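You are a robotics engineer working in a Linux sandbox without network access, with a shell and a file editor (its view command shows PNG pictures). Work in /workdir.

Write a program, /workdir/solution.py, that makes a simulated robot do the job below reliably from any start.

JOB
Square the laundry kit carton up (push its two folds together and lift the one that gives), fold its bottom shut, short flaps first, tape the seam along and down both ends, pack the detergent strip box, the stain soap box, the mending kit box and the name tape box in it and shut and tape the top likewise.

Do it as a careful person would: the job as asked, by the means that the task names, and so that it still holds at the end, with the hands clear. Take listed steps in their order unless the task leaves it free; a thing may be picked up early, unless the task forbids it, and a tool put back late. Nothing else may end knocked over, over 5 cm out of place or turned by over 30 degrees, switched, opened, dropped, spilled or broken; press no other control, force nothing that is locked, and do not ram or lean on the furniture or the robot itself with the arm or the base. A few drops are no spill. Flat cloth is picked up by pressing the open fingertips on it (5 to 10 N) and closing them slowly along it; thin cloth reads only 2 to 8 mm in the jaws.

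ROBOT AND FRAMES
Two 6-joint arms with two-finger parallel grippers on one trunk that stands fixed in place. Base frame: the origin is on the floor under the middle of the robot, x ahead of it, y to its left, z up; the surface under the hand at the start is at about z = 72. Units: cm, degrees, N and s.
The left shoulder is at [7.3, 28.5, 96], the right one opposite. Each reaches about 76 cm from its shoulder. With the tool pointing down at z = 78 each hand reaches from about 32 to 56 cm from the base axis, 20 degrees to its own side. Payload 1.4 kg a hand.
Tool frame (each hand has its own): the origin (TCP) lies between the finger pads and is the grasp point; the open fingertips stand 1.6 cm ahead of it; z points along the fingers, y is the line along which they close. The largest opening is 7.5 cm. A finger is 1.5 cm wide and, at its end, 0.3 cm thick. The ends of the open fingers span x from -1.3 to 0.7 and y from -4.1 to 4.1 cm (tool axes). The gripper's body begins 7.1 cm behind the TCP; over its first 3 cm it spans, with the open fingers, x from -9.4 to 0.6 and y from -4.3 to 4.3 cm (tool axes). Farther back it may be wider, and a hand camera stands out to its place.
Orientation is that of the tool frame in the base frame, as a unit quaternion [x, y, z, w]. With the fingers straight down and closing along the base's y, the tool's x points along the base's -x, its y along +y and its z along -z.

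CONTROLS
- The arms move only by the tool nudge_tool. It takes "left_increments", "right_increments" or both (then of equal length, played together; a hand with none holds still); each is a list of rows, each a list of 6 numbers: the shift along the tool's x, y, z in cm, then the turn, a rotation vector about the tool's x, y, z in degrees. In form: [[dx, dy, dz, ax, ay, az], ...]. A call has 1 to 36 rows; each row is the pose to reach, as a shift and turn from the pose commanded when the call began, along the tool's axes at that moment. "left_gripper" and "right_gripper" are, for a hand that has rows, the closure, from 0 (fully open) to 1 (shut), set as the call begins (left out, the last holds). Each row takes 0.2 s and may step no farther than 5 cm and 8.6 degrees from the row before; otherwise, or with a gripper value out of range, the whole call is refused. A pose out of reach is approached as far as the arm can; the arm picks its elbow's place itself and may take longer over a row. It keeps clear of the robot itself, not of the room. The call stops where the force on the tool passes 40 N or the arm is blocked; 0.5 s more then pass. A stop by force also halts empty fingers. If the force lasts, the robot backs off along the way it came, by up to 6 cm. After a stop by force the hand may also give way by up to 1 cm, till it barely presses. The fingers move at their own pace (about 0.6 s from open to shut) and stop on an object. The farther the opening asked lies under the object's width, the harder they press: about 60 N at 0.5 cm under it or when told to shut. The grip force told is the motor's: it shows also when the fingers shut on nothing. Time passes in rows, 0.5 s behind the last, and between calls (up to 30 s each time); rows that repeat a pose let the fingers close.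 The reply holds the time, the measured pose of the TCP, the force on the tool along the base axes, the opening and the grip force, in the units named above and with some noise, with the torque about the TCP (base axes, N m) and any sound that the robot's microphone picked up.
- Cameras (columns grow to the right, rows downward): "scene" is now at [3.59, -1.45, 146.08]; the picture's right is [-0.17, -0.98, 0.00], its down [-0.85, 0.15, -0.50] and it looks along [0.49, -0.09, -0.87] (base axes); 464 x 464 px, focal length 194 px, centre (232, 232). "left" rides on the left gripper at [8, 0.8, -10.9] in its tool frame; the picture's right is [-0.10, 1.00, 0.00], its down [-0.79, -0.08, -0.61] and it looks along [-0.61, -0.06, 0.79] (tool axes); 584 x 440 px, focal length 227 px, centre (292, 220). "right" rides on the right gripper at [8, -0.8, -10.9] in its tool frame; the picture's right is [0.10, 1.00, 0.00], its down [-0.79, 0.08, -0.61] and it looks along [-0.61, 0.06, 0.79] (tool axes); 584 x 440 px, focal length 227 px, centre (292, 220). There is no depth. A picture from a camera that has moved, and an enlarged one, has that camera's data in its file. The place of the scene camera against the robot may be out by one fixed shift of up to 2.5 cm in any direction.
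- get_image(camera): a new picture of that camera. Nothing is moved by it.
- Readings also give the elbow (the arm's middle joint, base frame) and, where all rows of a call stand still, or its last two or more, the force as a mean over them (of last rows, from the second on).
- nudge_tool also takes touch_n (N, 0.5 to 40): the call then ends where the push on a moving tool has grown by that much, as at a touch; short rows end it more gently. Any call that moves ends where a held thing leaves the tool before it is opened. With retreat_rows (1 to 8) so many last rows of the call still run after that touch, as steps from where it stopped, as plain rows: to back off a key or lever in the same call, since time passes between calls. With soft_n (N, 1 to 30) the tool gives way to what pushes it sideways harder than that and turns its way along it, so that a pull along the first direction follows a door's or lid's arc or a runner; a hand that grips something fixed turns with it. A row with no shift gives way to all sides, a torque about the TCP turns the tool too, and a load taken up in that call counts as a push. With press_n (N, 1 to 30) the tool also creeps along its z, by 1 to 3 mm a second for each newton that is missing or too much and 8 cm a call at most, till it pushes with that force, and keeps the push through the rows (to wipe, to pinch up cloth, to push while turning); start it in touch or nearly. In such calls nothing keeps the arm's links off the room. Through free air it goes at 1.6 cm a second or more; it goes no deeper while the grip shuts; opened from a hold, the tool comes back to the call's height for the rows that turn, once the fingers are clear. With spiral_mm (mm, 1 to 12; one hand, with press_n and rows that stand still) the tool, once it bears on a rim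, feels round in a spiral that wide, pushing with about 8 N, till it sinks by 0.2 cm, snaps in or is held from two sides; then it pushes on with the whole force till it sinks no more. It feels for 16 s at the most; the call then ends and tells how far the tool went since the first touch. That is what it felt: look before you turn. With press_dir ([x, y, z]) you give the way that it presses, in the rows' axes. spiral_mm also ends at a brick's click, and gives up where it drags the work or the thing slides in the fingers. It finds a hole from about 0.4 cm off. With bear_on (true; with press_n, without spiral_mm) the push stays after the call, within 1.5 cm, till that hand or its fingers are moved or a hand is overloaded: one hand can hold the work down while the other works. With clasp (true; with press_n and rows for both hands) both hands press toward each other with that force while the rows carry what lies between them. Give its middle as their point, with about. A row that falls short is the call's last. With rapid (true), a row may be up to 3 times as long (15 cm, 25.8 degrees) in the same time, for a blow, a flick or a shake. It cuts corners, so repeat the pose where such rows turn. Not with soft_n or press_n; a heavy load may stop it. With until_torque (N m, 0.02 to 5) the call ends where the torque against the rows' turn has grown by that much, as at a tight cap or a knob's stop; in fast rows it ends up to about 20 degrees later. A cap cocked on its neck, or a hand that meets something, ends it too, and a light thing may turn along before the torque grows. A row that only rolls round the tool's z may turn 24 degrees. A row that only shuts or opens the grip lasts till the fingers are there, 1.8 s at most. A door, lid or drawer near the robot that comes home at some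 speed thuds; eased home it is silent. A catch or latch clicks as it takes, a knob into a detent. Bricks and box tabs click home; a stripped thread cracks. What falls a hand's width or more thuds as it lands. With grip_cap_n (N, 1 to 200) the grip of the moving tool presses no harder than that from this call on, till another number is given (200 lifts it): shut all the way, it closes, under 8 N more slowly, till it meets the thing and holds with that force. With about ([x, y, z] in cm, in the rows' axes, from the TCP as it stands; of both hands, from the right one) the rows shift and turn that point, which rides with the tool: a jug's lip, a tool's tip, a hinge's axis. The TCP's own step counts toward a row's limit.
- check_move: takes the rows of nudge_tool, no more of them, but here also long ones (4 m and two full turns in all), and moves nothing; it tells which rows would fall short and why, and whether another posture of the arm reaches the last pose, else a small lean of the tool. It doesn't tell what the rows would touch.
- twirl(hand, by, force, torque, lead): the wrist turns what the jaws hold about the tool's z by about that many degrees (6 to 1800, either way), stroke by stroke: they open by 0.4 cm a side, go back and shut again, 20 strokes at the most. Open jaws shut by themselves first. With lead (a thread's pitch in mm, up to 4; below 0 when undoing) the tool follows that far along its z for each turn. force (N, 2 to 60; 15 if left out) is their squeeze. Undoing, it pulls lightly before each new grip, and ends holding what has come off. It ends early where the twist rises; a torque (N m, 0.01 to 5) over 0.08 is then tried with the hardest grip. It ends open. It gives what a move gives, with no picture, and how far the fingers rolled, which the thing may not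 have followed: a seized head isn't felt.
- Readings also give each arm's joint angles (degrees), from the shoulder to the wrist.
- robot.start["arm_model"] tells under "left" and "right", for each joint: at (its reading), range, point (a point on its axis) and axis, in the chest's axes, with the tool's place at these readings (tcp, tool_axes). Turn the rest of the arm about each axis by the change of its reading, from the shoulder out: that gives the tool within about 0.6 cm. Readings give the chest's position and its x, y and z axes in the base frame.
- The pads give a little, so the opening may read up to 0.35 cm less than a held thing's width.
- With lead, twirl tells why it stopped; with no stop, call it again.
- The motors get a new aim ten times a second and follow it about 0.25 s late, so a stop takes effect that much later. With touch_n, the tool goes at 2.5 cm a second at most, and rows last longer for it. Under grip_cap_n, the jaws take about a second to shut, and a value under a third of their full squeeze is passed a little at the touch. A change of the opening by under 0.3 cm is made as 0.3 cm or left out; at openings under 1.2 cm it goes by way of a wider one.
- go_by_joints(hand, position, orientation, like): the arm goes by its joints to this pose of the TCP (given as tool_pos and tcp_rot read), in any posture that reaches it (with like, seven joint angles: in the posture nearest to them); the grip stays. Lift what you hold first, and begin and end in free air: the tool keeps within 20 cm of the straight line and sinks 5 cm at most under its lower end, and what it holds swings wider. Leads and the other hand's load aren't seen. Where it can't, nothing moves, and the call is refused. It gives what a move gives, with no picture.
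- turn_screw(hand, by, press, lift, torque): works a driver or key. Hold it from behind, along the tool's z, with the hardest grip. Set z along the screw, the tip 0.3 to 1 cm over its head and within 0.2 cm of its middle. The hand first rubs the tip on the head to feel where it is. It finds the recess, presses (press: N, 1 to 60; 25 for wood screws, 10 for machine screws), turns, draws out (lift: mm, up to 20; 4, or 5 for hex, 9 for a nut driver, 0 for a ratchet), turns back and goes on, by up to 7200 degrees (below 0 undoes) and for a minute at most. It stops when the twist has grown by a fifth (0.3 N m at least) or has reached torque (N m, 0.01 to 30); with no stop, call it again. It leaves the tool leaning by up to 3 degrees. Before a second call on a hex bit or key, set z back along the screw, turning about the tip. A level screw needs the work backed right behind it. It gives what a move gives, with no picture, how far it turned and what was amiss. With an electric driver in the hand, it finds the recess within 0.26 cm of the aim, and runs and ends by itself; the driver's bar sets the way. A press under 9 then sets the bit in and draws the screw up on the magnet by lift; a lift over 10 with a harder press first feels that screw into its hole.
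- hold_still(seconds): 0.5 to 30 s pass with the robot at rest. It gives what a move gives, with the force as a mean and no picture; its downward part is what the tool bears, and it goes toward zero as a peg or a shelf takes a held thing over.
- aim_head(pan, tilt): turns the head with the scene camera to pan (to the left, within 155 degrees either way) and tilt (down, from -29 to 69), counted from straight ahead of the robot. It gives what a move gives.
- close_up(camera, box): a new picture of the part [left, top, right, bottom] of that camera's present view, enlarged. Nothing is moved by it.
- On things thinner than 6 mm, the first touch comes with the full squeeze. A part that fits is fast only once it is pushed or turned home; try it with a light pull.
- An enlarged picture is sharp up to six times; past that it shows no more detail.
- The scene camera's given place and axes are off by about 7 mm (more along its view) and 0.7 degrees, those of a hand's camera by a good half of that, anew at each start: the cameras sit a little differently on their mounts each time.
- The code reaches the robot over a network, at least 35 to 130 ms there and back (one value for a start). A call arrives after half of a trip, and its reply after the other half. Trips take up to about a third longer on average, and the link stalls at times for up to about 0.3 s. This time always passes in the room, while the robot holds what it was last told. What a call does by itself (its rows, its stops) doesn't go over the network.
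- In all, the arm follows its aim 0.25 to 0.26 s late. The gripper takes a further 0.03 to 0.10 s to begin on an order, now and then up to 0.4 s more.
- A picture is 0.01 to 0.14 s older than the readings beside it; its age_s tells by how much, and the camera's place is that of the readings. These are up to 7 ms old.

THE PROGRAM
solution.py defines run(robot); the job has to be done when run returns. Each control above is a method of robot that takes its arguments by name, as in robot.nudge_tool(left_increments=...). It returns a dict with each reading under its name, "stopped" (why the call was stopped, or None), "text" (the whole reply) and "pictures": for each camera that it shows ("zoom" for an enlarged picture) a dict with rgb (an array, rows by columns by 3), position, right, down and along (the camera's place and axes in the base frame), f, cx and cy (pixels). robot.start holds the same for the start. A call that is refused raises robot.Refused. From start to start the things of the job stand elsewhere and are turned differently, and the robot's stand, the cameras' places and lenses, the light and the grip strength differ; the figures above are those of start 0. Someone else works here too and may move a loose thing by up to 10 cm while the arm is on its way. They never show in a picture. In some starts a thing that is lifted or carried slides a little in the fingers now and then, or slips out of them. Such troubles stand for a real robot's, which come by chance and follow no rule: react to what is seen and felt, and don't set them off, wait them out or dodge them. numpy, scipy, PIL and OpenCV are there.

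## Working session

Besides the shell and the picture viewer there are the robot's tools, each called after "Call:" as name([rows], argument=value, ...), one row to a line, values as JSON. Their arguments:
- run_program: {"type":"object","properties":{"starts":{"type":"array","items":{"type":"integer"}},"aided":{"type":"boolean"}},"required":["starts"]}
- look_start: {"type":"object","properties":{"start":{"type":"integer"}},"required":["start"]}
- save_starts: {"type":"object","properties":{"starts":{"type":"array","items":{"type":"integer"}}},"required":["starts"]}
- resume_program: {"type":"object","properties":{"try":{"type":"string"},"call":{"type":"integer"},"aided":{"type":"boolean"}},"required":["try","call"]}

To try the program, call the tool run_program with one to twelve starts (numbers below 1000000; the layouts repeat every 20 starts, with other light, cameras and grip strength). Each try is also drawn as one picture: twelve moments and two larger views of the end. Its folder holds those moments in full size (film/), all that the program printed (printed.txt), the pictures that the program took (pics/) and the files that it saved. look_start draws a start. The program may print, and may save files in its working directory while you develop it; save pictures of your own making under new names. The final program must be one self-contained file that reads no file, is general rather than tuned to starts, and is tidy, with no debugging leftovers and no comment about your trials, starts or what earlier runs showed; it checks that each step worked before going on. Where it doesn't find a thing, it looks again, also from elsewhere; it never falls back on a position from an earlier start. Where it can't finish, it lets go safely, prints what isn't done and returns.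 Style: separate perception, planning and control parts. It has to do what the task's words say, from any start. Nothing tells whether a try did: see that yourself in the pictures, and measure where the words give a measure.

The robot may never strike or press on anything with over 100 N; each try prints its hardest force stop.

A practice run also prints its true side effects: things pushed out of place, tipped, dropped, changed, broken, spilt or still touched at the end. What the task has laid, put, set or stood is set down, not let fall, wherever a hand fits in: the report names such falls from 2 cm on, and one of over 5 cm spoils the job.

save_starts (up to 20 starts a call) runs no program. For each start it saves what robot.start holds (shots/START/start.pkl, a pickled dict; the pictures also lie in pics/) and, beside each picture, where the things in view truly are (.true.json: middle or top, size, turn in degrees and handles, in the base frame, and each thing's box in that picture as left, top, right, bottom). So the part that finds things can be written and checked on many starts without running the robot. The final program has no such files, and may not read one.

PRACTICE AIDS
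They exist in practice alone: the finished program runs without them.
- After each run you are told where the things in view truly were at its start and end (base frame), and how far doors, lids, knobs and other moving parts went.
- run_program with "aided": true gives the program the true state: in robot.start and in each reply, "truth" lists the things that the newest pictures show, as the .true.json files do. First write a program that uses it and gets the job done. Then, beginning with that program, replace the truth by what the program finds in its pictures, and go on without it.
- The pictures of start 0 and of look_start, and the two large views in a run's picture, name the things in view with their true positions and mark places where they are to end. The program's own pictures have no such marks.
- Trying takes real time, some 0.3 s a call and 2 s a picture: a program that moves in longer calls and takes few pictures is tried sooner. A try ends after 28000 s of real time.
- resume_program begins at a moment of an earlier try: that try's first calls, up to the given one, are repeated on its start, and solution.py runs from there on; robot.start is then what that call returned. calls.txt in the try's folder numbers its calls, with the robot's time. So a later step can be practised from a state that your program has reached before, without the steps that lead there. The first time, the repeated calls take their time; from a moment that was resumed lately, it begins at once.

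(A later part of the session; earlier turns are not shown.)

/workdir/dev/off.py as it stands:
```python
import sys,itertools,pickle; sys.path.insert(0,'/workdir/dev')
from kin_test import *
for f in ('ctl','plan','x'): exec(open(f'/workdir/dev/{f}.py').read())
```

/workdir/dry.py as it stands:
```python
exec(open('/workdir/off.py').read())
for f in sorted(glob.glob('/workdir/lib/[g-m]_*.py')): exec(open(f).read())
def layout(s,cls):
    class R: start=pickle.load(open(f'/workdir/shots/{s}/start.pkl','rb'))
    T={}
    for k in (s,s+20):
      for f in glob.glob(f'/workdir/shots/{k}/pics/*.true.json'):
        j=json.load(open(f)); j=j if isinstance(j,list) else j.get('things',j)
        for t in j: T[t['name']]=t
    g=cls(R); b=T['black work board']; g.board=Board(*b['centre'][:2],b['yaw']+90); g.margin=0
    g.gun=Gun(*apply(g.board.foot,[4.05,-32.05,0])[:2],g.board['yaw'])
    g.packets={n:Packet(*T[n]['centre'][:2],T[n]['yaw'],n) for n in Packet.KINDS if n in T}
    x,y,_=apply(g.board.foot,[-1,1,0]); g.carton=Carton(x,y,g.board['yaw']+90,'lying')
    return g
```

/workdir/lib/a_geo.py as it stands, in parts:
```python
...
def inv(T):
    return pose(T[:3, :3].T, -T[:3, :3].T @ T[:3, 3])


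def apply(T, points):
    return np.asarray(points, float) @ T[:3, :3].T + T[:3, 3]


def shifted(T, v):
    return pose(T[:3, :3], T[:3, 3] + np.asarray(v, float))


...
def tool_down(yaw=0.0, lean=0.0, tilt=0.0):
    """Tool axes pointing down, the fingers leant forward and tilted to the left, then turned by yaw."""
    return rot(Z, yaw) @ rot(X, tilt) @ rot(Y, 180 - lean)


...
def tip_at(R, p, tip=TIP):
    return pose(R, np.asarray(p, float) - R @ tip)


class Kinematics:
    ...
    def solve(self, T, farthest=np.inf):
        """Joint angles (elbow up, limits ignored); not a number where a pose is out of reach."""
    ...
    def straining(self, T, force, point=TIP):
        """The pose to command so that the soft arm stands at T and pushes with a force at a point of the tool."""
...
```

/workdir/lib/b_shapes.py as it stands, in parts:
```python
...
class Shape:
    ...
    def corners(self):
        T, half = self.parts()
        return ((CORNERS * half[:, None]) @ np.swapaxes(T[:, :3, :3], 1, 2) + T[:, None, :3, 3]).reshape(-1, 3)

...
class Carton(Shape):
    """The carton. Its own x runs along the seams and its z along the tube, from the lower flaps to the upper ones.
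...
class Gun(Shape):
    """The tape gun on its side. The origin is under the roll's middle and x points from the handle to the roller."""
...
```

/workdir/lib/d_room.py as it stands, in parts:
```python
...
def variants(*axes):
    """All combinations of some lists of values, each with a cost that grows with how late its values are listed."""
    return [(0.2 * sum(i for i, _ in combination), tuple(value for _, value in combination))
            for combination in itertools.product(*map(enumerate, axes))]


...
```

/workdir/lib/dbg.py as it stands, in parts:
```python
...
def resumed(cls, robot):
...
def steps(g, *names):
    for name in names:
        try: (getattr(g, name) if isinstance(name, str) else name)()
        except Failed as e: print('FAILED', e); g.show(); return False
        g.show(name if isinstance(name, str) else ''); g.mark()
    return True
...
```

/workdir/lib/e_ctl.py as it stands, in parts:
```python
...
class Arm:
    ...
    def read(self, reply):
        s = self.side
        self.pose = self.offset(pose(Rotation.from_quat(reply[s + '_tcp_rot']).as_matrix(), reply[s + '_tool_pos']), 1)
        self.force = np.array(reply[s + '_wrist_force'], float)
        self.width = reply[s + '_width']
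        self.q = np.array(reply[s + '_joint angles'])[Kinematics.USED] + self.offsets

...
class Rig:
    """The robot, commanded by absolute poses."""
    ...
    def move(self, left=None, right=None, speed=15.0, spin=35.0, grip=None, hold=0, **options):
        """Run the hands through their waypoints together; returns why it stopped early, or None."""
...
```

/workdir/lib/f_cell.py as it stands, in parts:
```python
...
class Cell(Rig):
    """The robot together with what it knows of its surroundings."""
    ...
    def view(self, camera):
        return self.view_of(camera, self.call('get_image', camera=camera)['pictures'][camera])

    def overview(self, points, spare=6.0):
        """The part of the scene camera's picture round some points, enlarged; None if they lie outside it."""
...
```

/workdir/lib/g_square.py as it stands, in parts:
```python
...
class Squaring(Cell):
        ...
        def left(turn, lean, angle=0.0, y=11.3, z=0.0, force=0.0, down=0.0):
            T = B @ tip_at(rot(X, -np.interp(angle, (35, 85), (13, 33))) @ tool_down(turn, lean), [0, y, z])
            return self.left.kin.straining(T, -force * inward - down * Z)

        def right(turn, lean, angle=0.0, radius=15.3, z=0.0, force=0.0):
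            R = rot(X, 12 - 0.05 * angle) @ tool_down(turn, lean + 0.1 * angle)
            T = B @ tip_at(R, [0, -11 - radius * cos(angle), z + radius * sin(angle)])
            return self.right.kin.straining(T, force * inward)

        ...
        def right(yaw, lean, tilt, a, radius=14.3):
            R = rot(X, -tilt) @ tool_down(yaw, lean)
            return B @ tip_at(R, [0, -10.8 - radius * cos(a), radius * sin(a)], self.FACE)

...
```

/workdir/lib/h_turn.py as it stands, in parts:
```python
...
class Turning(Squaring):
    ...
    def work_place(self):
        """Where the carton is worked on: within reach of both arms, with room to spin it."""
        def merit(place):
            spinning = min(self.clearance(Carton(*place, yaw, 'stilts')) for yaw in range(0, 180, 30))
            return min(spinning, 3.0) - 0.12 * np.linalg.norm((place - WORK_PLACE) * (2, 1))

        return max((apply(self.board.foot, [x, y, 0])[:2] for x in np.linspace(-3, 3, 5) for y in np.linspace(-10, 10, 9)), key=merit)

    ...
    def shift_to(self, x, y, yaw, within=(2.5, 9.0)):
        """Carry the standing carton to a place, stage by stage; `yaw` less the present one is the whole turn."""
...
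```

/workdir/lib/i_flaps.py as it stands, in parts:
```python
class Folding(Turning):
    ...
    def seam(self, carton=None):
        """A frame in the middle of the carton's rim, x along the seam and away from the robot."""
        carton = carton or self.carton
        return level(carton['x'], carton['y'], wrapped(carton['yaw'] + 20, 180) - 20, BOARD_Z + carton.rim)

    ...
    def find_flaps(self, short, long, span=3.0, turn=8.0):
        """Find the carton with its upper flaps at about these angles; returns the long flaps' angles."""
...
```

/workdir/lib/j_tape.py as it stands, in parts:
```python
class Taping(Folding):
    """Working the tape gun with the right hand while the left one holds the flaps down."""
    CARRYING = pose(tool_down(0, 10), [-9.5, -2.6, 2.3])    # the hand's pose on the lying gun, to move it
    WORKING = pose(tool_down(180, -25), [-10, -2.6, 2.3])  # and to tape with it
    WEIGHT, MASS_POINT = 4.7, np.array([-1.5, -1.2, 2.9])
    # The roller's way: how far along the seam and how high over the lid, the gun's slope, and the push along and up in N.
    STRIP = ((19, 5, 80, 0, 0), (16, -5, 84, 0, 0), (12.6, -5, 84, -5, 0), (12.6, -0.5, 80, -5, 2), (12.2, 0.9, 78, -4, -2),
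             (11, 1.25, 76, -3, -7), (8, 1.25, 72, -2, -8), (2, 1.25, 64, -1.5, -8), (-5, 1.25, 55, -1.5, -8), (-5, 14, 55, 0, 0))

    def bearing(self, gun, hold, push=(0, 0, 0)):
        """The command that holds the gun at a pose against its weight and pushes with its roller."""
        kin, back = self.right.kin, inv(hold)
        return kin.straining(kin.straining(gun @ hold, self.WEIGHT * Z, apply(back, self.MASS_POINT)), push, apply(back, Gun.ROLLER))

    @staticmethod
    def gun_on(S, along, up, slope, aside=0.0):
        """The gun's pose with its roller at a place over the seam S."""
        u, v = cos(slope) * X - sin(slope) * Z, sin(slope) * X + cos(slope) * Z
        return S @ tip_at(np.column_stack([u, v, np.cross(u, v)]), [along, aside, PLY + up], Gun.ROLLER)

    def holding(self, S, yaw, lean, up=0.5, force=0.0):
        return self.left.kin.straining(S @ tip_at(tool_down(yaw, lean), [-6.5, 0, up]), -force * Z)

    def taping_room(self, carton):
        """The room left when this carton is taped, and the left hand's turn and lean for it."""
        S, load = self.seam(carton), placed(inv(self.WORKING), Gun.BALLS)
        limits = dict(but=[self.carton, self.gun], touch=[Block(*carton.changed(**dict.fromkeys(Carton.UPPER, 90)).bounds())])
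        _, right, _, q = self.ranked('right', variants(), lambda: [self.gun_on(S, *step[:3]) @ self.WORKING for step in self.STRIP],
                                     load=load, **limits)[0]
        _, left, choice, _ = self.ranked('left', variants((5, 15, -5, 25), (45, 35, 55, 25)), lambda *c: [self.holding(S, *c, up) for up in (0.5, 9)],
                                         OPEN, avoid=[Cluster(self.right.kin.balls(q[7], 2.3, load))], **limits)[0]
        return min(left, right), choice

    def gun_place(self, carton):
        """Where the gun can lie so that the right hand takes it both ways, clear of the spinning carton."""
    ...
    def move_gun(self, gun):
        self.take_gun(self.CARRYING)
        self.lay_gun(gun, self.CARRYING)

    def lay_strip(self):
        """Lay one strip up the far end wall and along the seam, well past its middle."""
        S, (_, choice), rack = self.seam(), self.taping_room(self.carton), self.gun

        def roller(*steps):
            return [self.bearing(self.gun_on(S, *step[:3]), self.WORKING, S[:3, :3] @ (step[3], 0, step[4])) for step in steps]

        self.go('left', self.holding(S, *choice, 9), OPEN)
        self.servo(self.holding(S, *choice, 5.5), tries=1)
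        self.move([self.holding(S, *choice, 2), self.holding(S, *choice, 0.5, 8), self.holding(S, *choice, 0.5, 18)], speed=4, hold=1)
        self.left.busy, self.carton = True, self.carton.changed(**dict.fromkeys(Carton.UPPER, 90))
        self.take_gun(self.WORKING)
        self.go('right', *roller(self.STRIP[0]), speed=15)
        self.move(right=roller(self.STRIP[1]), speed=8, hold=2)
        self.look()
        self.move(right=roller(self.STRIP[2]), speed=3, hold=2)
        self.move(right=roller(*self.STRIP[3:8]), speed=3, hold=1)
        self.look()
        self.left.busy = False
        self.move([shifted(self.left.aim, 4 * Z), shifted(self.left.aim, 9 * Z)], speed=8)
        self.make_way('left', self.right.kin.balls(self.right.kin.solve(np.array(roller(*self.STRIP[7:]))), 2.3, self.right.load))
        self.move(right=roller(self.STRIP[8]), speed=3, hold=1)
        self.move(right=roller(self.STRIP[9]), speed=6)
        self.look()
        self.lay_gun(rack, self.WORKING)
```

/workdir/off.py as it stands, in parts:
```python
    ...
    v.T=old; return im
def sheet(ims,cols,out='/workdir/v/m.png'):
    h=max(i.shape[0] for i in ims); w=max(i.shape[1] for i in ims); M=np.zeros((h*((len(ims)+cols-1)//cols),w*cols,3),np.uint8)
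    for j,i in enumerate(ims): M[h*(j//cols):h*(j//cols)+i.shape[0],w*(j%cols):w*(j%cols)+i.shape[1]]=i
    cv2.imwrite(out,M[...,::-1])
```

```bash
cd /workdir; sed -i 's/for up in (0.5, 9)\]/for up in (3, 9)]/' lib/j_tape.py; cat > t.py <<'E'
exec(open('/workdir/dry.py').read())
g=layout(17,Taping)
for st in ('stilts','upright'):
  for x in (33,36,39):
    for y in (-16,-10,-4,2):
        print(st,x,y,' '.join(f"{az}:{float(g.taping_room(Carton(x,y,az,st))[0]):5.1f}" for az in (-20,-30,-40,-50,-60,-70,-80)))
S=g.seam(Carton(36,-9,-50,'stilts'))
print(g.right.kin.solve(np.array([g.gun_on(S,*s[:3])@g.WORKING for s in g.STRIP])).round())
S=g.seam(Carton(36,-9,-50,'upright'))
print(g.right.kin.solve(np.array([g.gun_on(S,*s[:3])@g.WORKING for s in g.STRIP])).round())
E
python3 t.py
```

```text
stilts 33 -16 -20: -0.2 -30: -0.2 -40: -0.2 -50: -0.2 -60: -0.2 -70: -0.2 -80: -1.6
stilts 33 -10 -20: -0.2 -30: -0.2 -40: -0.2 -50: -0.2 -60: -0.2 -70:-99.0 -80:-99.0
stilts 33 -4 -20: -0.2 -30: -0.2 -40: -0.2 -50: -0.2 -60:-99.0 -70:-99.0 -80:-99.0
stilts 33 2 -20: -0.2 -30: -0.2 -40: -0.2 -50:-99.0 -60:-99.0 -70:-99.0 -80:-99.0
stilts 36 -16 -20:-99.0 -30: -0.2 -40: -0.2 -50: -0.2 -60: -0.2 -70: -0.2 -80: -0.7
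stilts 36 -10 -20: -0.2 -30: -0.2 -40: -0.2 -50: -0.2 -60: -0.2 -70: -1.5 -80:-99.0
stilts 36 -4 -20: -0.2 -30: -0.2 -40: -0.2 -50: -0.2 -60:-99.0 -70:-99.0 -80:-99.0
stilts 36 2 -20: -0.3 -30: -0.2 -40: -0.2 -50:-99.0 -60:-99.0 -70:-99.0 -80:-99.0
stilts 39 -16 -20:-99.0 -30: -1.1 -40: -0.2 -50: -0.2 -60: -0.2 -70: -0.2 -80: -0.7
stilts 39 -10 -20:-99.0 -30: -1.2 -40: -0.2 -50: -0.2 -60: -0.2 -70: -1.5 -80:-99.0
stilts 39 -4 -20:-99.0 -30: -1.3 -40: -0.2 -50: -0.2 -60:-99.0 -70:-99.0 -80:-99.0
stilts 39 2 -20:-99.0 -30: -1.4 -40: -0.2 -50:-99.0 -60:-99.0 -70:-99.0 -80:-99.0
upright 33 -16 -20: -2.6 -30: -2.7 -40: -1.7 -50:  0.1 -60: -0.2 -70: -0.2 -80: -0.2
upright 33 -10 -20: -2.6 -30: -2.8 -40: -1.7 -50:  0.1 -60: -0.2 -70: -0.2 -80: -0.2
upright 33 -4 -20: -2.6 -30: -2.8 -40: -1.7 -50:  0.1 -60: -0.2 -70: -0.2 -80:-99.0
upright 33 2 -20: -2.6 -30: -2.8 -40: -2.0 -50:  0.1 -60: -0.2 -70:-99.0 -80:-99.0
upright 36 -16 -20: -2.6 -30: -1.2 -40:  0.1 -50: -0.2 -60: -0.2 -70: -0.2 -80: -0.2
upright 36 -10 -20: -2.6 -30: -1.2 -40:  0.1 -50: -0.2 -60: -0.2 -70: -0.2 -80: -0.2
upright 36 -4 -20: -2.6 -30: -1.2 -40:  0.1 -50: -0.2 -60: -0.2 -70: -0.2 -80:-99.0
upright 36 2 -20: -2.8 -30: -1.2 -40:  0.1 -50: -0.2 -60: -0.2 -70:-99.0 -80:-99.0
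upright 39 -16 -20: -5.1 -30: -3.3 -40: -1.0 -50: -0.2 -60: -0.2 -70: -0.2 -80: -0.2
upright 39 -10 -20: -5.2 -30: -3.4 -40: -1.1 -50: -0.2 -60: -0.2 -70: -0.2 -80: -0.2
upright 39 -4 -20: -5.3 -30: -3.5 -40: -1.2 -50: -0.2 -60: -0.2 -70: -0.2 -80:-99.0
upright 39 2 -20: -5.4 -30: -3.6 -40: -1.3 -50: -0.2 -60: -0.2 -70:-99.0 -80:-99.0
[[ -0.  -2.  85.  36.  58. -27.]
 [  1.  -6. 112.  14.  58. -24.]
 [  6. -11. 116.  13.  62. -21.]
 [ 10. -13. 108.  22.  67. -22.]
 [ 13. -14. 106.  24.  71. -22.]
 [ 18. -17. 108.  24.  76. -22.]
 [ 29. -20. 111.  23.  87. -21.]
 [ 53. -20. 114.  21. 113. -18.]
 [ 76.  -9. 109.  20. 137. -15.]
 [ 76.   0.  69.  51. 137. -15.]]
[[ -0.  -5. 106.  19.  58. -27.]
 [  1.  -3. 127.  -3.  58. -24.]
 [  6.  -8. 131.  -5.  62. -21.]
 [ 10. -13. 125.   5.  67. -22.]
 [ 13. -15. 124.   7.  71. -22.]
 [ 18. -18. 126.   7.  76. -22.]
 [ 29. -21. 129.   6.  87. -21.]
 [ 53. -21. 131.   4. 113. -18.]
 [ 76.  -8. 125.   3. 137. -15.]
 [ 76.  -7.  95.  32. 137. -15.]]
```

```bash
cd /workdir; cat > t.py <<'E'
exec(open('/workdir/dry.py').read())
g=layout(17,Taping)
_r=Cell.ranked
def r(self,side,*a,**k):
    x=_r(self,side,*a,**k); print(side,[ (round(float(y[1]),1),y[2]) for y in x[:6]]); return x
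Cell.ranked=r
g.taping_room(Carton(36,-9,-50,'stilts'))
g.taping_room(Carton(36,-9,-50,'upright'))
E
python3 t.py
```

```text
right [(4.0, ())]
left [(-0.2, (5, 55)), (0.1, (-5, 55)), (-0.4, (15, 55)), (-0.8, (25, 55)), (-1.7, (-5, 45)), (-2.7, (5, 45))]
right [(4.0, ())]
left [(-0.2, (5, 55)), (0.1, (-5, 55)), (-0.4, (15, 55)), (-1.7, (-5, 45)), (-1.2, (25, 55)), (-2.7, (5, 45))]
```

View /workdir/runs/086_start37/film.png

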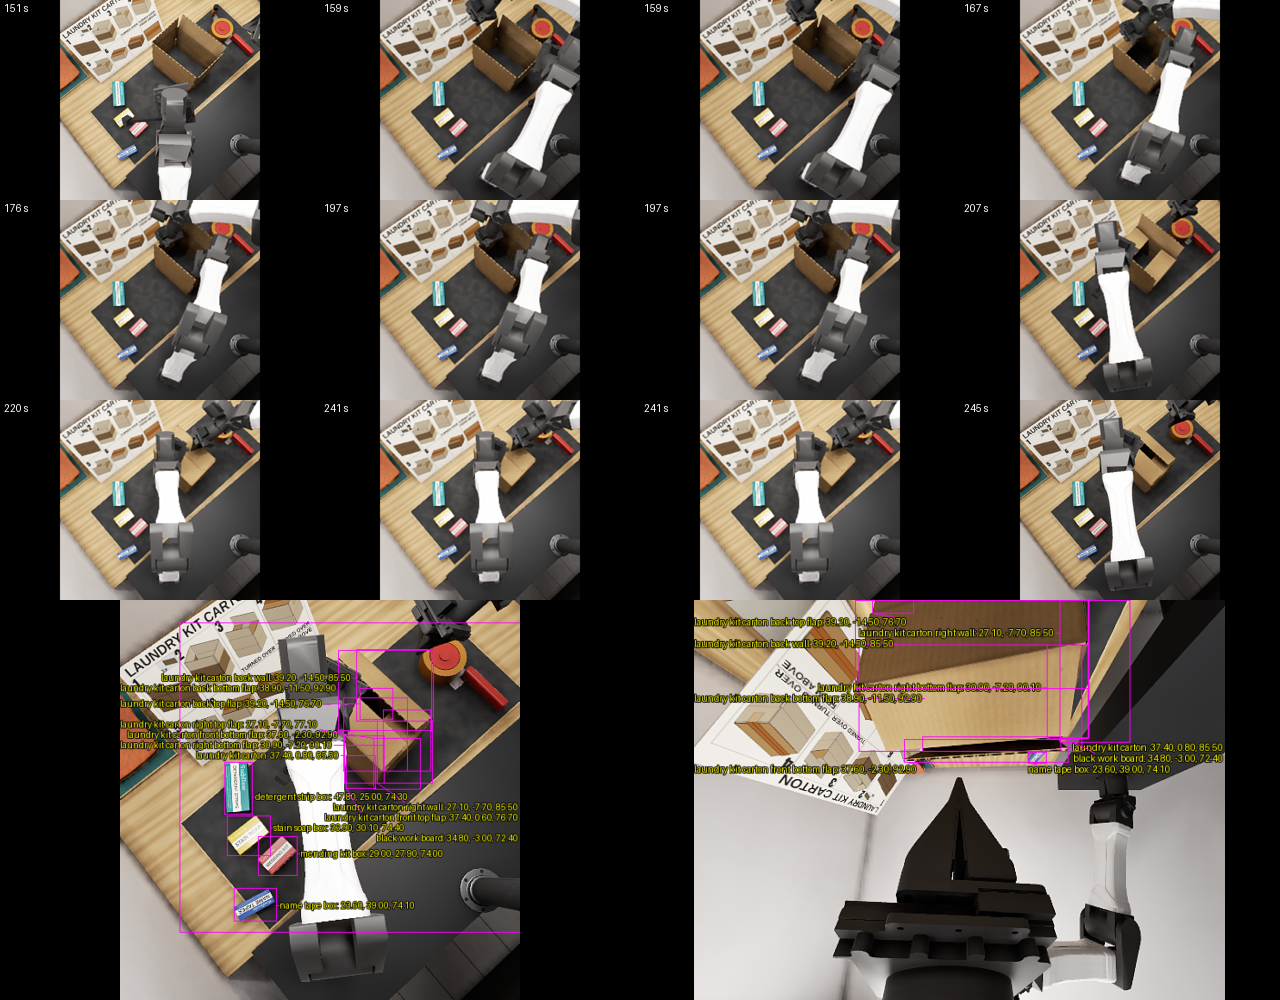

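```bash
cd /workdir; python3 - <<'E'
s=open('/workdir/lib/j_tape.py').read()
s=s.replace("(8, 1.25, 72, -2, -8), (2, 1.25, 64, -1.5, -8)","(8, 1.25, 72, -2, -8), (4.5, 1.25, 67, -1.5, -8)")
s=s.replace('''    def holding(self, S, yaw, lean, up=0.5, force=0.0):
        return self.left.kin.straining(S @ tip_at(tool_down(yaw, lean), [-6.5, 0, up]), -force * Z)''','''    def holding(self, S, yaw, lean, up=0.5, force=0.0, along=-7.0):
        return self.left.kin.straining(S @ tip_at(tool_down(yaw, lean), [along, 0, up]), -force * Z)''')
s=s.replace("[self.holding(S, *c, up) for up in (3, 9)]","[self.holding(S, *c, 1.5), self.holding(S, *c, 7, 0, -11)]").replace("variants((5, 15, -5, 25), (45, 35, 55, 25))","variants((0, 10, -10), (45, 55, 35))")
s=s.replace("self.move([shifted(self.left.aim, 4 * Z), shifted(self.left.aim, 9 * Z)], speed=8)","self.move([self.holding(S, *choice, 2.5), self.holding(S, *choice, 7, 0, -11)], speed=8)")
s=s.replace('''    def lay_strip(self):''','''    def look(self):
        self.view('left'); self.view('right'); self.overview(self.carton.corners(), 14)
        print([(n, {k: v for k, v in t.items() if k not in ('name', 'box', 'size')}) for n, t in self.truth.items() if 'gun' in n])

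    def lay_strip(self):''')
open('/workdir/lib/j_tape.py','w').write(s)
E
cat > t.py <<'E'
exec(open('/workdir/dry.py').read())
g=layout(17,Taping)
for st in ('stilts','upright'):
  for x in (33,36,39):
    for y in (-16,-10,-4):
        print(st,x,y,' '.join(f"{az}:{float(g.taping_room(Carton(x,y,az,st))[0]):5.1f}" for az in (-20,-30,-40,-50,-60,-70,-80)))
E
python3 t.py
cat > lib/x3.py <<'E'
def run(robot):
    g=resumed(Taping,robot); Rig.VERBOSE=True; g.ref=g.seam(); g.body=2; p=g.work_place()
    def strip():
        Rig.SPLIT=True; g.ref=g.seam(); g.point={'right':apply(inv(g.WORKING),Gun.ROLLER)}; g.lay_strip()
    steps(g,lambda: print(g.find_flaps(90,53)),lambda: g.shift_to(*p,-45),lambda: g.move_gun(g.gun_place(g.carton)),strip)
E
./mk a_ b_ c_ d_ e_ f_ g_ h_ i_ j_ dbg x3
```

```text
stilts 33 -16 -20:  1.6 -30:  3.2 -40:  3.5 -50:  3.4 -60:  4.0 -70:  3.3 -80: -1.6
stilts 33 -10 -20:  2.8 -30:  3.2 -40:  2.0 -50:  2.2 -60:  2.8 -70:-99.0 -80:-99.0
stilts 33 -4 -20:  2.7 -30:  1.3 -40:  1.1 -50:  1.5 -60:-99.0 -70:-99.0 -80:-99.0
stilts 36 -16 -20:-99.0 -30:  1.7 -40:  3.9 -50:  4.0 -60:  4.0 -70:  4.0 -80: -0.7
stilts 36 -10 -20: -0.1 -30:  1.6 -40:  3.9 -50:  4.0 -60:  4.0 -70: -1.5 -80:-99.0
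stilts 36 -4 -20: -0.2 -30:  1.5 -40:  3.5 -50:  3.6 -60:-99.0 -70:-99.0 -80:-99.0
stilts 39 -16 -20:-99.0 -30: -1.1 -40:  1.2 -50:  4.0 -60:  4.0 -70:  4.0 -80: -0.7
stilts 39 -10 -20:-99.0 -30: -1.2 -40:  1.1 -50:  3.9 -60:  3.9 -70: -1.5 -80:-99.0
stilts 39 -4 -20:-99.0 -30: -1.3 -40:  1.0 -50:  3.5 -60:-99.0 -70:-99.0 -80:-99.0
upright 33 -16 -20: -1.3 -30: -1.3 -40: -0.1 -50:  1.9 -60:  4.0 -70:  4.0 -80:  4.0
upright 33 -10 -20: -1.3 -30: -1.3 -40: -0.1 -50:  1.9 -60:  2.8 -70:  4.0 -80:  2.0
upright 33 -4 -20: -1.3 -30: -1.3 -40: -0.1 -50:  1.5 -60:  2.5 -70:  1.4 -80:-99.0
upright 36 -16 -20: -2.2 -30: -0.5 -40:  1.8 -50:  4.0 -60:  4.0 -70:  4.0 -80:  4.0
upright 36 -10 -20: -2.3 -30: -0.6 -40:  1.7 -50:  4.0 -60:  4.0 -70:  4.0 -80:  2.5
upright 36 -4 -20: -2.4 -30: -0.7 -40:  1.6 -50:  3.9 -60:  4.0 -70:  1.9 -80:-99.0
upright 39 -16 -20: -5.1 -30: -3.3 -40: -1.0 -50:  1.8 -60:  4.0 -70:  4.0 -80:  4.0
upright 39 -10 -20: -5.2 -30: -3.4 -40: -1.1 -50:  1.7 -60:  4.0 -70:  4.0 -80:  2.4
upright 39 -4 -20: -5.3 -30: -3.5 -40: -1.2 -50:  1.6 -60:  4.0 -70:  1.8 -80:-99.0
```

Call:
resume_program(try="086_start37", call=101, aided=true)

```text
start 37: the program ran to its end; ended at 401 s after 120 calls; force stops 0; side effects: none; picture: runs/087_start37/film.png
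truly, at the start (base frame, cm): laundry kit carton middle [33.6, 5.5, 73.1], turned -89.0 degrees; detergent strip box middle [47.8, 25.0, 74.3], turned 145.0 degrees; laundry kit carton inside top [29.1, 5.4, 80.7], turned -89.0 degrees; stain soap box middle [36.9, 30.1, 74.4], turned -92.0 degrees; mending kit box middle [29.0, 27.9, 74.0], turned -86.0 degrees; name tape box middle [23.6, 39.0, 74.1], turned 78.0 degrees; laundry kit carton back bottom flap middle [25.0, -9.7, 74.0], turned to 0.0 degrees (shut 90.0, open 0.0); laundry kit carton front bottom flap middle [24.7, 5.3, 73.1], turned to 0.0 degrees (shut 90.0, open 0.0); laundry kit carton back wall middle [33.9, -9.5, 74.0], turned to 178.0 degrees (shut 90.0, open 0.0); black work board middle [34.8, -3.0, 72.4], turned -89.0 degrees; laundry kit carton left bottom flap middle [25.0, 8.8, 73.7], turned to 0.0 degrees (shut 90.0, open 0.0); laundry kit carton left wall middle [33.5, 9.0, 73.7], turned to 2.0 degrees (shut 90.0, open 0.0); laundry kit carton back top flap middle [42.8, -9.3, 74.0], turned to 0.0 degrees (shut 90.0, open 0.0); laundry kit carton front top flap middle [42.4, 5.7, 73.1], turned to 0.0 degrees (shut 90.0, open 0.0); laundry kit carton left top flap middle [42.0, 9.2, 73.7], turned to 0.0 degrees (shut 90.0, open 0.0); red tape gun middle [35.9, -35.9, 75.8], turned 1.0 degrees
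truly, at the end (base frame, cm): laundry kit carton middle [40.8, -1.5, 85.5], turned 138.0 degrees; detergent strip box middle [47.8, 25.0, 74.3], turned 145.0 degrees; laundry kit carton inside top [35.6, -7.2, 90.0], turned 138.0 degrees; stain soap box middle [36.9, 30.1, 74.4], turned -92.0 degrees; mending kit box middle [29.0, 27.9, 74.0], turned -86.0 degrees; name tape box middle [23.6, 39.0, 74.1], turned 78.0 degrees; red tape gun middle [37.1, -32.4, 75.8], turned 49.0 degrees; laundry kit carton right wall middle [27.5, 0.2, 85.5], turned to 91.9 degrees (shut 90.0, open 0.0); laundry kit carton back wall middle [30.8, -13.2, 85.5], turned to 88.1 degrees (shut 90.0, open 0.0); laundry kit carton left wall middle [44.0, -14.9, 85.5], turned to 91.9 degrees (shut 90.0, open 0.0); laundry kit carton right bottom flap middle [30.4, -2.3, 90.1], turned to 92.5 degrees (shut 90.0, open 0.0); laundry kit carton left bottom flap middle [41.2, -12.5, 89.4], turned to 101.7 degrees (shut 90.0, open 0.0); laundry kit carton front bottom flap middle [38.2, -4.3, 90.6], turned to 90.4 degrees (shut 90.0, open 0.0); laundry kit carton back bottom flap middle [33.4, -10.4, 90.6], turned to 90.5 degrees (shut 90.0, open 0.0); laundry kit carton right top flap middle [27.5, 0.2, 77.1], turned to 0.0 degrees (shut 90.0, open 0.0); laundry kit carton front top flap middle [40.7, -1.6, 76.7], turned to 1.2 degrees (shut 90.0, open 0.0)
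truly, parts that move: laundry kit carton back bottom flap turns from 90 (shut) to 0 (open) degrees: 0 at the start, -13.4 to 90.6 on the way, 90.5 at the end; laundry kit carton front bottom flap turns from 90 (shut) to 0 (open) degrees: 0 at the start, 0 to 90.4 on the way, 90.4 at the end; laundry kit carton back wall turns from 90 (shut) to 0 (open) degrees: 178 at the start, 87.5 to 178 on the way, 88.1 at the end; laundry kit carton left bottom flap turns from 90 (shut) to 0 (open) degrees: 0 at the start, 0 to 167.5 on the way, 101.7 at the end; laundry kit carton left wall turns from 90 (shut) to 0 (open) degrees: 2 at the start, 2 to 92.5 on the way, 91.9 at the end; laundry kit carton back top flap turns from 90 (shut) to 0 (open) degrees: 0 at the start, -0.8 to 2.2 on the way, 0.3 at the end; laundry kit carton front top flap turns from 90 (shut) to 0 (open) degrees: 0 at the start, 0 to 3.4 on the way, 1.2 at the end; laundry kit carton left top flap turns from 90 (shut) to 0 (open) degrees: 0 at the start, 0 to 0 on the way, 0 at the end
4.7,29.8 F=0,0,-3 w=2.19 Lb=102 Rb=92 C=-0.1,0.7/1  
#196 R p=-7.8,14.0,24.1 c=-7.9,16.0,27.3 F=0,0,-4 w=2.19 Lb=102 Rb=92 C=-0.1,0.7/1  
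#197 R p=-6.3,14.8,21.7 c=-6.3,16.9,24.9 F=-0,1,-3 w=2.19 Lb=102 Rb=92 C=-0.1,0.7/1  
#198 R p=-4.7,15.2,19.3 c=-4.6,17.4,22.5 F=-0,-1,-5 w=2.19 Lb=102 Rb=92 C=-0.1,0.7/1  
#199 R p=-2.9,15.6,17.4 c=-2.8,17.7,20.2 F=-0,1,-3 w=2.19 Lb=102 Rb=92 C=-0.1,0.7/1  
#200 R p=-1.3,15.7,15.4 c=-1.0,17.6,18.1 F=0,2,-3 w=2.19 Lb=102 Rb=92 C=-0.1,0.7/1  
#201 R p=0.6,15.3,13.6 c=0.9,17.3,16.2 F=0,1,-3 w=2.19 Lb=102 Lw=92 Rb=92 C=-0.2,0.6/1  
#202 R p=2.5,14.8,12.1 c=2.7,16.7,14.5 F=-0,-0,-6 w=2.19 Lb=102 Lw=92 Rb=92 C=-0.2,0.6/1  
#203 R p=4.3,14.1,10.9 c=4.4,15.8,13.2 F=-0,1,-2 w=2.19 Lb=102 Lw=92 Rb=92 C=-0.2,0.6/1  
#204 R p=6.1,13.4,9.9 c=6.2,14.8,12.1 F=2,1,-4 w=2.19 Lb=102 Lw=92 Rb=92 C=-0.2,0.6/1  
#205 R p=8.0,12.3,9.3 c=7.9,13.6,11.4 F=1,1,-3 w=2.19 Lb=102 Lw=92 Rb=92 C=-0.2,0.6/1  
#206 R p=9.8,11.1,8.9 c=9.5,12.2,10.9 F=0,0,-3 w=2.19 Lb=102 Lw=92 Rb=92 C=-0.2,0.6/1  
#207 R p=11.5,9.6,8.8 c=11.2,10.7,10.8 F=-1,-0,-4 w=2.19 Lb=102 Lw=92 Rb=92 C=-0.2,0.6/1  
#208 R p=13.3,8.2,8.8 c=12.9,9.0,11.0 F=-0,0,-3 w=2.19 Lb=102 Lw=92 Rb=92 C=-0.2,0.6/1  
#209 R p=15.1,6.5,9.3 c=14.6,7.1,11.5 F=2,0,-5 w=2.19 Lb=102 Lw=92 Rb=92 C=-0.2,0.6/1  
#210 R p=16.8,4.6,9.9 c=16.3,5.1,12.3 F=1,1,-4 w=2.19 Lb=102 Lw=92 Rb=92 C=-0.2,0.6/1  
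#211 R p=18.5,3.6,7.1 c=18.5,4.0,9.3 F=0,-0,-3 w=2.19 Lb=102 Lw=92 Rb=92 C=-0.2,0.6/1  
#212 R p=20.2,2.1,3.7 c=20.4,2.7,5.9 F=0,0,-3 w=2.19 Lb=102 Lw=92 Rb=92 C=-0.1,0.6/1  
#213 R p=21.5,0.4,-0.2 c=21.8,0.9,2.0 F=-0,-1,-3 w=2.19 Lb=102 Lw=92 Rb=92 C=-0.1,0.6/1  
#214 R p=22.2,-1.7,-4.5 c=22.5,-1.2,-2.3 F=1,-1,-4 w=2.19 Lb=102 Lw=92 Rb=92 C=-0.1,0.6/1  
#215 R p=22.0,-4.1,-8.9 c=22.1,-3.5,-6.9 F=1,-0,-4 w=2.19 Lb=102 Lw=92 Rb=92 C=-0.1,0.6/1  
#216 R p=21.9,-4.1,-12.3 c=22.1,-3.5,-10.4 F=1,1,-4 w=2.19 Lb=102 Lw=92 Rb=92 C=-0.1,0.6/1  
#217 R p=22.1,-4.2,-13.4 c=22.2,-3.5,-11.5 F=-1,-0,-4 w=2.19 Lb=102 Lw=92 Rb=92 C=-0.1,0.6/1  
#218 R p=22.0,-4.2,-14.9 c=22.1,-3.5,-12.9 F=-0,1,-3 w=2.19 Lb=102 Lw=92 Rb=92 C=-0.1,0.6/1  
#219 R p=22.2,-4.5,-15.6 c=22.0,-4.2,-14.9 F=1,-0,-0 w=2.19 Lb=102 Lw=92 Rb=92 C=-0.1,0.6/1  
#220 R p=22.0,-4.3,-15.2 c=22.0,-4.2,-14.9 F=-1,0,1 w=5.97 Lb=102 Lw=92 Rb=92 C=-0.1,0.6/1  
#221 R p=21.9,-4.3,-6.3 c=22.0,-4.2,-5.9 F=1,1,-1 w=5.97 Lb=102 Lw=92 Rb=92 C=-0.1,0.6/1  
#221 t=401  true[35.8 -7.4 85.5] seam-42 top[-0. -0. -1.] Bb=90 Fb=90 Lb=102 Lw=92 Rb=92 Rw=92 | [35.4 -7.9 85.6] -43
```

```bash
cd /workdir; sed -i 's/ Lb=102//; s/ Rb=9.//; s/ Lw=92//' runs/087_start37/printed.txt; grep -v '^#1[6][0-9] R' runs/087_start37/printed.txt | cut -c1-200 | head -78; ls runs/087_start37/*.png
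```

```text
resumed 086_start37 101 0.0
#102 L p=-3.7,21.7,12.3 c=-3.7,21.7,12.3 F=0,-0,1 w=7.51 R p=-17.5,-14.5,14.8 c=-17.5,-14.5,14.7 F=0,1,1 w=7.51 Bb=54 Fb=53 C=0.7,0.4/-3  
  fit Carton 0.83 3
  fit Carton 0.82 3
(np.float64(56.106651749784575), np.float64(51.217166464712534))
#105 t=248  true[38.3 -6.9 85.5] seam5 top[-0.  0. -1.] Bb=54 Fb=53 Ft=2 Rw=92 | [37.8 -7.4 85.6] 4 long+=56 long-=51
  pair 4.0 ((0, 38, 30, 0.6), (-30, 38, 0, 0.6))
#106 L p=1.0,11.5,2.1 c=1.0,11.3,2.0 F=-2,1,0 R p=-0.8,-11.2,1.9 c=-0.6,-11.1,2.0 F=-2,0,0 Bb=54 Fb=53 C=0.7,0.4/-3  
#107 L p=1.1,10.9,-2.8 c=0.9,10.8,-3.0 F=-0,-1,0 R p=-0.6,-10.8,-2.9 c=-0.6,-10.6,-3.0 F=-0,0,1 Bb=54 Fb=53 C=0.7,0.4/-3  
#108 L p=0.6,9.2,-3.1 c=0.6,8.9,-3.2 F=-1,1,0 R p=-0.5,-8.8,-3.0 c=-0.5,-8.8,-3.1 F=1,0,0 Bb=54 Fb=53 C=0.7,0.4/-3  
#109 L p=0.8,7.9,-2.6 c=0.8,6.9,-2.1 F=0,6,2 R p=-0.5,-7.8,-2.8 c=-0.5,-7.1,-2.4 F=1,-6,1 Bb=53 Fb=53 C=0.8,0.4/-3  
#110 L p=3.8,4.5,-2.8 c=2.6,3.9,-2.6 F=2,4,1 R p=-8.9,-5.3,-2.8 c=-7.8,-4.9,-2.1 F=-1,-2,1 Bb=53 Fb=53 C=-1.8,0.2/-50  
#111 L p=5.4,5.4,-2.8 c=5.3,5.4,-3.0 F=-2,2,-1 R p=-10.2,-6.3,-3.0 c=-10.3,-6.3,-3.0 F=1,1,0 Bb=53 Fb=53 C=-1.8,0.2/-50  
#112 L p=6.6,6.4,2.0 c=6.5,6.3,2.0 F=-1,0,-0 R p=-11.5,-7.3,1.9 c=-11.5,-7.2,2.0 F=-0,-0,-1 Bb=53 Fb=53 C=-1.8,0.2/-50  
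#113 L p=-11.7,14.7,15.5 c=-11.8,14.6,15.5 F=-0,-1,0 w=7.51 R p=-18.8,-11.9,10.6 c=-18.9,-11.9,10.6 F=-1,1,0 w=7.51 Bb=53 Fb=53 C=-1.8,0.2/-50  
  fit Carton 0.85 3
#116 t=268  true[35.8 -7.5 85.5] seam-42 top[ 0. -0. -1.] Bb=53 Fb=53 Rw=92 | [35.4 -7.9 85.6] -43 long+=56 long-=51
  plan gun_place right 4.0 (<<run_path>.Gun object at 0x7f93cba8c550>,)
#117 R p=-12.9,-26.4,-2.1 c=-12.7,-26.4,-2.0 F=1,-0,0 w=7.51 Bb=53 Fb=53 C=-1.8,0.2/-50  
  fit Gun 0.91 2
#120 R p=-12.4,-29.7,-9.0 c=-12.5,-29.8,-9.0 F=-1,1,0 w=5.99 Bb=53 Fb=53 C=-1.8,0.2/-50  
#121 R p=-12.5,-29.8,-13.9 c=-12.5,-29.8,-14.0 F=-0,0,1 w=5.99 Bb=53 Fb=53 C=-1.8,0.2/-50  
#122 R p=-12.4,-29.8,-17.0 c=-12.4,-29.8,-17.1 F=1,-1,2 w=5.99 Bb=53 Fb=53 C=-1.8,0.2/-50  
#123 R p=-12.5,-29.7,-17.1 c=-12.4,-29.8,-17.1 F=-2,0,0 w=2.19 Bb=53 Fb=53 C=-1.8,0.2/-50  
#124 R p=-12.4,-29.8,-12.0 c=-11.7,-30.0,-11.8 F=0,-0,-4 w=2.19 Bb=53 Fb=53 C=-1.8,0.2/-50  
#125 R p=-8.9,-30.3,-11.0 c=-8.3,-30.0,-10.8 F=-1,1,-3 w=2.19 Bb=53 Fb=53 C=-1.8,0.2/-50  
#126 R p=-8.8,-30.4,-14.4 c=-8.3,-30.0,-14.3 F=-1,1,-4 w=2.19 Bb=53 Fb=53 C=-1.8,0.2/-50  
#127 R p=-8.9,-30.2,-15.5 c=-8.4,-29.8,-15.5 F=-0,0,-5 w=2.19 Bb=53 Fb=53 C=-1.8,0.2/-50  
#128 R p=-9.0,-30.3,-17.0 c=-8.9,-30.2,-17.0 F=-1,-0,0 w=2.19 Bb=53 Fb=53 C=-1.8,0.2/-50  
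#129 R p=-9.0,-30.3,-17.0 c=-8.9,-30.2,-17.0 F=-0,0,0 w=5.97 Bb=53 Fb=53 C=-1.8,0.2/-50  
#130 R p=-8.9,-30.3,-8.1 c=-8.9,-30.2,-8.0 F=-0,0,-1 w=5.97 Bb=53 Fb=53 C=-1.8,0.2/-50  
#130 t=291  true[35.8 -7.5 85.5] seam-42 top[-0. -0. -1.] Bb=53 Fb=53 Rw=92 | [35.4 -7.9 85.6] -43 long+=56 long-=51
#131 L p=-7.3,0.1,8.9 c=-7.0,-0.0,9.0 F=-2,1,-1 w=7.51 Bb=53 Fb=53 C=-0.0,0.6/1  
#132 L p=-6.9,-0.0,5.6 c=-6.7,-0.1,5.6 F=-0,0,-1 w=7.51 Bb=53 Fb=53 C=-0.0,0.6/1  
#133 L p=-6.5,0.0,2.7 c=-7.0,-0.0,2.0 F=-1,0,3 w=7.51 Bb=59 Fb=62 C=-0.0,0.6/1  
#134 L p=-6.7,0.0,0.6 c=-9.0,0.3,-1.4 F=-1,-0,10 w=7.51 Bb=84 Fb=84 C=-0.0,0.6/1  
#135 L p=-7.2,0.2,-0.1 c=-11.8,0.8,-3.5 F=-0,-0,17 w=7.51 C=-0.0,0.6/1  
#136 R p=1.1,-24.5,-16.6 c=1.1,-24.5,-16.6 F=-0,-0,-1 w=7.48 C=-0.0,0.6/1  
  fit Gun 0.84 2
#139 R p=22.1,-4.5,-7.0 c=22.2,-4.4,-6.9 F=-1,-1,0 w=5.97 C=-0.0,0.6/1  
#140 R p=22.1,-4.5,-12.1 c=22.2,-4.4,-11.9 F=-0,-0,1 w=5.97 C=-0.0,0.6/1  
#141 R p=22.2,-4.5,-15.0 c=22.3,-4.3,-14.7 F=0,0,0 w=5.97 C=-0.0,0.6/1  
#142 R p=22.1,-4.5,-15.0 c=22.3,-4.3,-14.7 F=-0,-1,1 w=2.19 C=-0.0,0.6/1  
#143 R p=22.3,-4.4,-14.0 c=22.4,-3.7,-11.9 F=0,1,-4 w=2.19 C=-0.0,0.6/1  
#144 R p=22.2,-4.5,-10.1 c=22.4,-3.7,-7.9 F=0,0,-5 w=2.19 C=-0.0,0.6/1  
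#145 R p=23.1,-2.5,-5.7 c=23.0,-1.8,-3.2 F=0,0,-4 w=2.19 C=-0.0,0.6/1  
#146 R p=22.8,-0.8,-1.3 c=22.6,-0.1,1.2 F=-0,-0,-5 w=2.19 C=-0.0,0.6/1  
#147 R p=21.9,0.9,2.9 c=21.5,1.4,5.5 F=0,-0,-6 w=2.19 C=-0.0,0.6/1  
#148 R p=20.4,2.1,7.1 c=20.1,2.7,9.5 F=-1,0,-5 w=2.19 C=-0.0,0.6/1  
#149 R p=18.8,3.2,11.2 c=18.6,3.7,13.3 F=-1,1,-6 w=2.19 C=-0.0,0.6/1  
#150 R p=17.1,4.0,15.4 c=16.9,4.4,17.2 F=-0,-0,-5 w=2.19 C=-0.0,0.6/1  
#151 R p=15.4,4.5,19.6 c=15.3,5.0,21.4 F=0,0,-5 w=2.19 C=-0.0,0.6/1  
#152 R p=13.3,5.0,24.2 c=13.6,5.3,26.0 F=0,-0,-5 w=2.19 C=-0.0,0.6/1  
#153 R p=12.5,5.5,24.2 c=13.0,5.9,25.8 F=-1,-1,-6 w=2.19 C=-0.0,0.6/1  
#154 R p=11.8,6.1,24.2 c=12.5,6.5,25.7 F=-2,-0,-5 w=2.19 C=-0.0,0.6/1  
#155 R p=11.2,6.6,24.2 c=12.0,7.1,25.8 F=0,-1,-2 w=2.19 C=-0.0,0.6/1  
#156 R p=10.7,7.0,24.4 c=11.6,7.7,26.1 F=-0,-1,-5 w=2.19 C=-0.0,0.6/1  
#157 R p=10.1,7.6,24.6 c=11.2,8.3,26.6 F=-2,-1,-6 w=2.19 C=-0.0,0.6/1  
#158 R p=9.8,8.2,25.2 c=10.9,9.0,27.2 F=-1,-0,-6 w=2.19 C=-0.0,0.6/1  
#159 R p=9.1,8.8,25.8 c=10.4,9.7,28.0 F=-0,-1,-6 w=2.19 C=-0.0,0.6/1  
[('red tape gun', {'centre': [50.5, -20.7, 100.7], 'yaw': -53.0, 'tilt': 89, 'foot_top_z': [84.7, 116.7], 'handles': [[48.6, -18.7, 109.8]]})]
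#172 R p=11.8,0.2,-4.7 c=6.8,0.7,-3.8 F=6,1,-4 w=2.19 C=-0.1,0.6/1 rip 
#173 R p=11.4,1.3,0.6 c=7.8,1.9,1.2 F=4,-0,-3 w=2.19 C=-0.1,0.7/2 rip 
#174 R p=8.2,0.6,1.2 c=7.6,0.5,1.2 F=0,0,-0 w=2.19 C=-0.1,0.7/2 rip 
#175 R p=7.0,0.2,1.1 c=6.0,-1.7,-0.2 F=1,-1,3 w=2.19 C=-0.1,0.7/2  
#176 R p=5.8,0.5,1.1 c=4.2,-2.1,-0.7 F=2,0,5 w=2.19 C=-0.1,0.7/2 rip 
#177 R p=3.1,0.4,1.1 c=1.6,-1.7,-0.6 F=0,-1,3 w=2.19 C=-0.1,0.7/2 rip 
[('red tape gun', {'centre': [38.6, -9.2, 106.9], 'yaw': -43.0, 'tilt': 90, 'foot_top_z': [90.4, 123.5], 'handles': [[34.9, -5.8, 115.0]]})]
#181 L p=-7.0,0.1,2.4 c=-7.0,-0.0,2.5 F=1,-1,-0 w=7.51 C=-0.1,0.7/2  
#182 L p=-11.0,0.1,6.9 c=-11.0,-0.0,7.0 F=-0,0,0 w=7.51 C=-0.1,0.7/2  
#183 L p=-21.9,21.6,2.5 c=-22.1,21.4,2.4 F=1,1,-1 w=7.51 C=-0.1,0.6/1  
#184 R p=-6.2,0.5,1.1 c=-8.5,0.2,-0.3 F=2,-1,2 w=2.19 C=-0.1,0.7/1 rip, rip, rip 
#185 R p=-5.0,0.1,14.3 c=-3.9,0.6,15.6 F=1,-1,-5 w=2.19 C=-0.1,0.7/1 snap 
[('red tape gun', {'centre': [29.4, -0.9, 119.2], 'yaw': -43.0, 'tilt': 89, 'foot_top_z': [103.2, 135.3], 'handles': [[24.2, 3.8, 125.6]]})]
#189 R p=-6.9,2.7,17.5 c=-6.6,3.6,18.8 F=-0,-0,-6 w=2.19 C=-0.1,0.7/1  
#190 R p=-9.0,5.2,21.6 c=-8.9,6.3,23.5 F=1,-0,-6 w=2.19 C=-0.1,0.7/1  
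#191 R p=-10.5,7.1,27.0 c=-10.8,8.3,29.5 F=0,0,-5 w=2.19 C=-0.1,0.7/1  
#192 R p=-11.7,8.3,33.6 c=-12.2,9.4,36.6 F=-1,1,-2 w=2.19 C=-0.1,0.7/1  
runs/087_start37/film.png
runs/087_start37/v103s.png
runs/087_start37/v104l.png
runs/087_start37/v105r.png
runs/087_start37/v114s.png
runs/087_start37/v115l.png
runs/087_start37/v116r.png
runs/087_start37/v118r.png
runs/087_start37/v119s.png
runs/087_start37/v137r.png
runs/087_start37/v138s.png
runs/087_start37/v169l.png
runs/087_start37/v170r.png
runs/087_start37/v171s.png
runs/087_start37/v178l.png
runs/087_start37/v179r.png
runs/087_start37/v180s.png
runs/087_start37/v186l.png
runs/087_start37/v187r.png
runs/087_start37/v188s.png
```

```bash
cd /workdir; cat > sh.py <<'E'
import sys,cv2,numpy as np,glob
d=sys.argv[1]; d=glob.glob(f'/workdir/runs/{d}*')[0]; cols=int(sys.argv[2]); w=int(sys.argv[3])
ims=[]
for n in sys.argv[4:]:
    for f in sorted(glob.glob(f'{d}/v{n}*.png')):
        im=cv2.imread(f); im=cv2.resize(im,(w,int(w*im.shape[0]/im.shape[1])),interpolation=cv2.INTER_AREA); cv2.putText(im,f[-8:-4],(3,14),0,.5,(0,255,0),1); ims.append(im)
h=max(i.shape[0] for i in ims); M=np.zeros((h*((len(ims)+cols-1)//cols),w*cols,3),np.uint8)
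for j,i in enumerate(ims): M[h*(j//cols):h*(j//cols)+i.shape[0],w*(j%cols):w*(j%cols)+i.shape[1]]=i
cv2.imwrite('/workdir/v/m.png',M)
E
python3 sh.py 087 3 440 169 170 171 178 179 180 186 187 188; grep '^#16[6-9]' runs/087_start37/printed.txt
```

```text
#166 R p=17.7,2.7,8.6 c=19.7,4.2,10.4 F=-0,-0,-3 w=2.19 C=-0.0,0.6/1  
#167 R p=18.8,0.1,5.4 c=20.8,1.6,6.9 F=-1,-1,-6 w=2.19 C=-0.0,0.6/1  
#168 R p=16.2,-0.3,-4.7 c=17.7,1.7,-3.3 F=0,-0,-4 w=2.19 C=-0.0,0.6/1  
```

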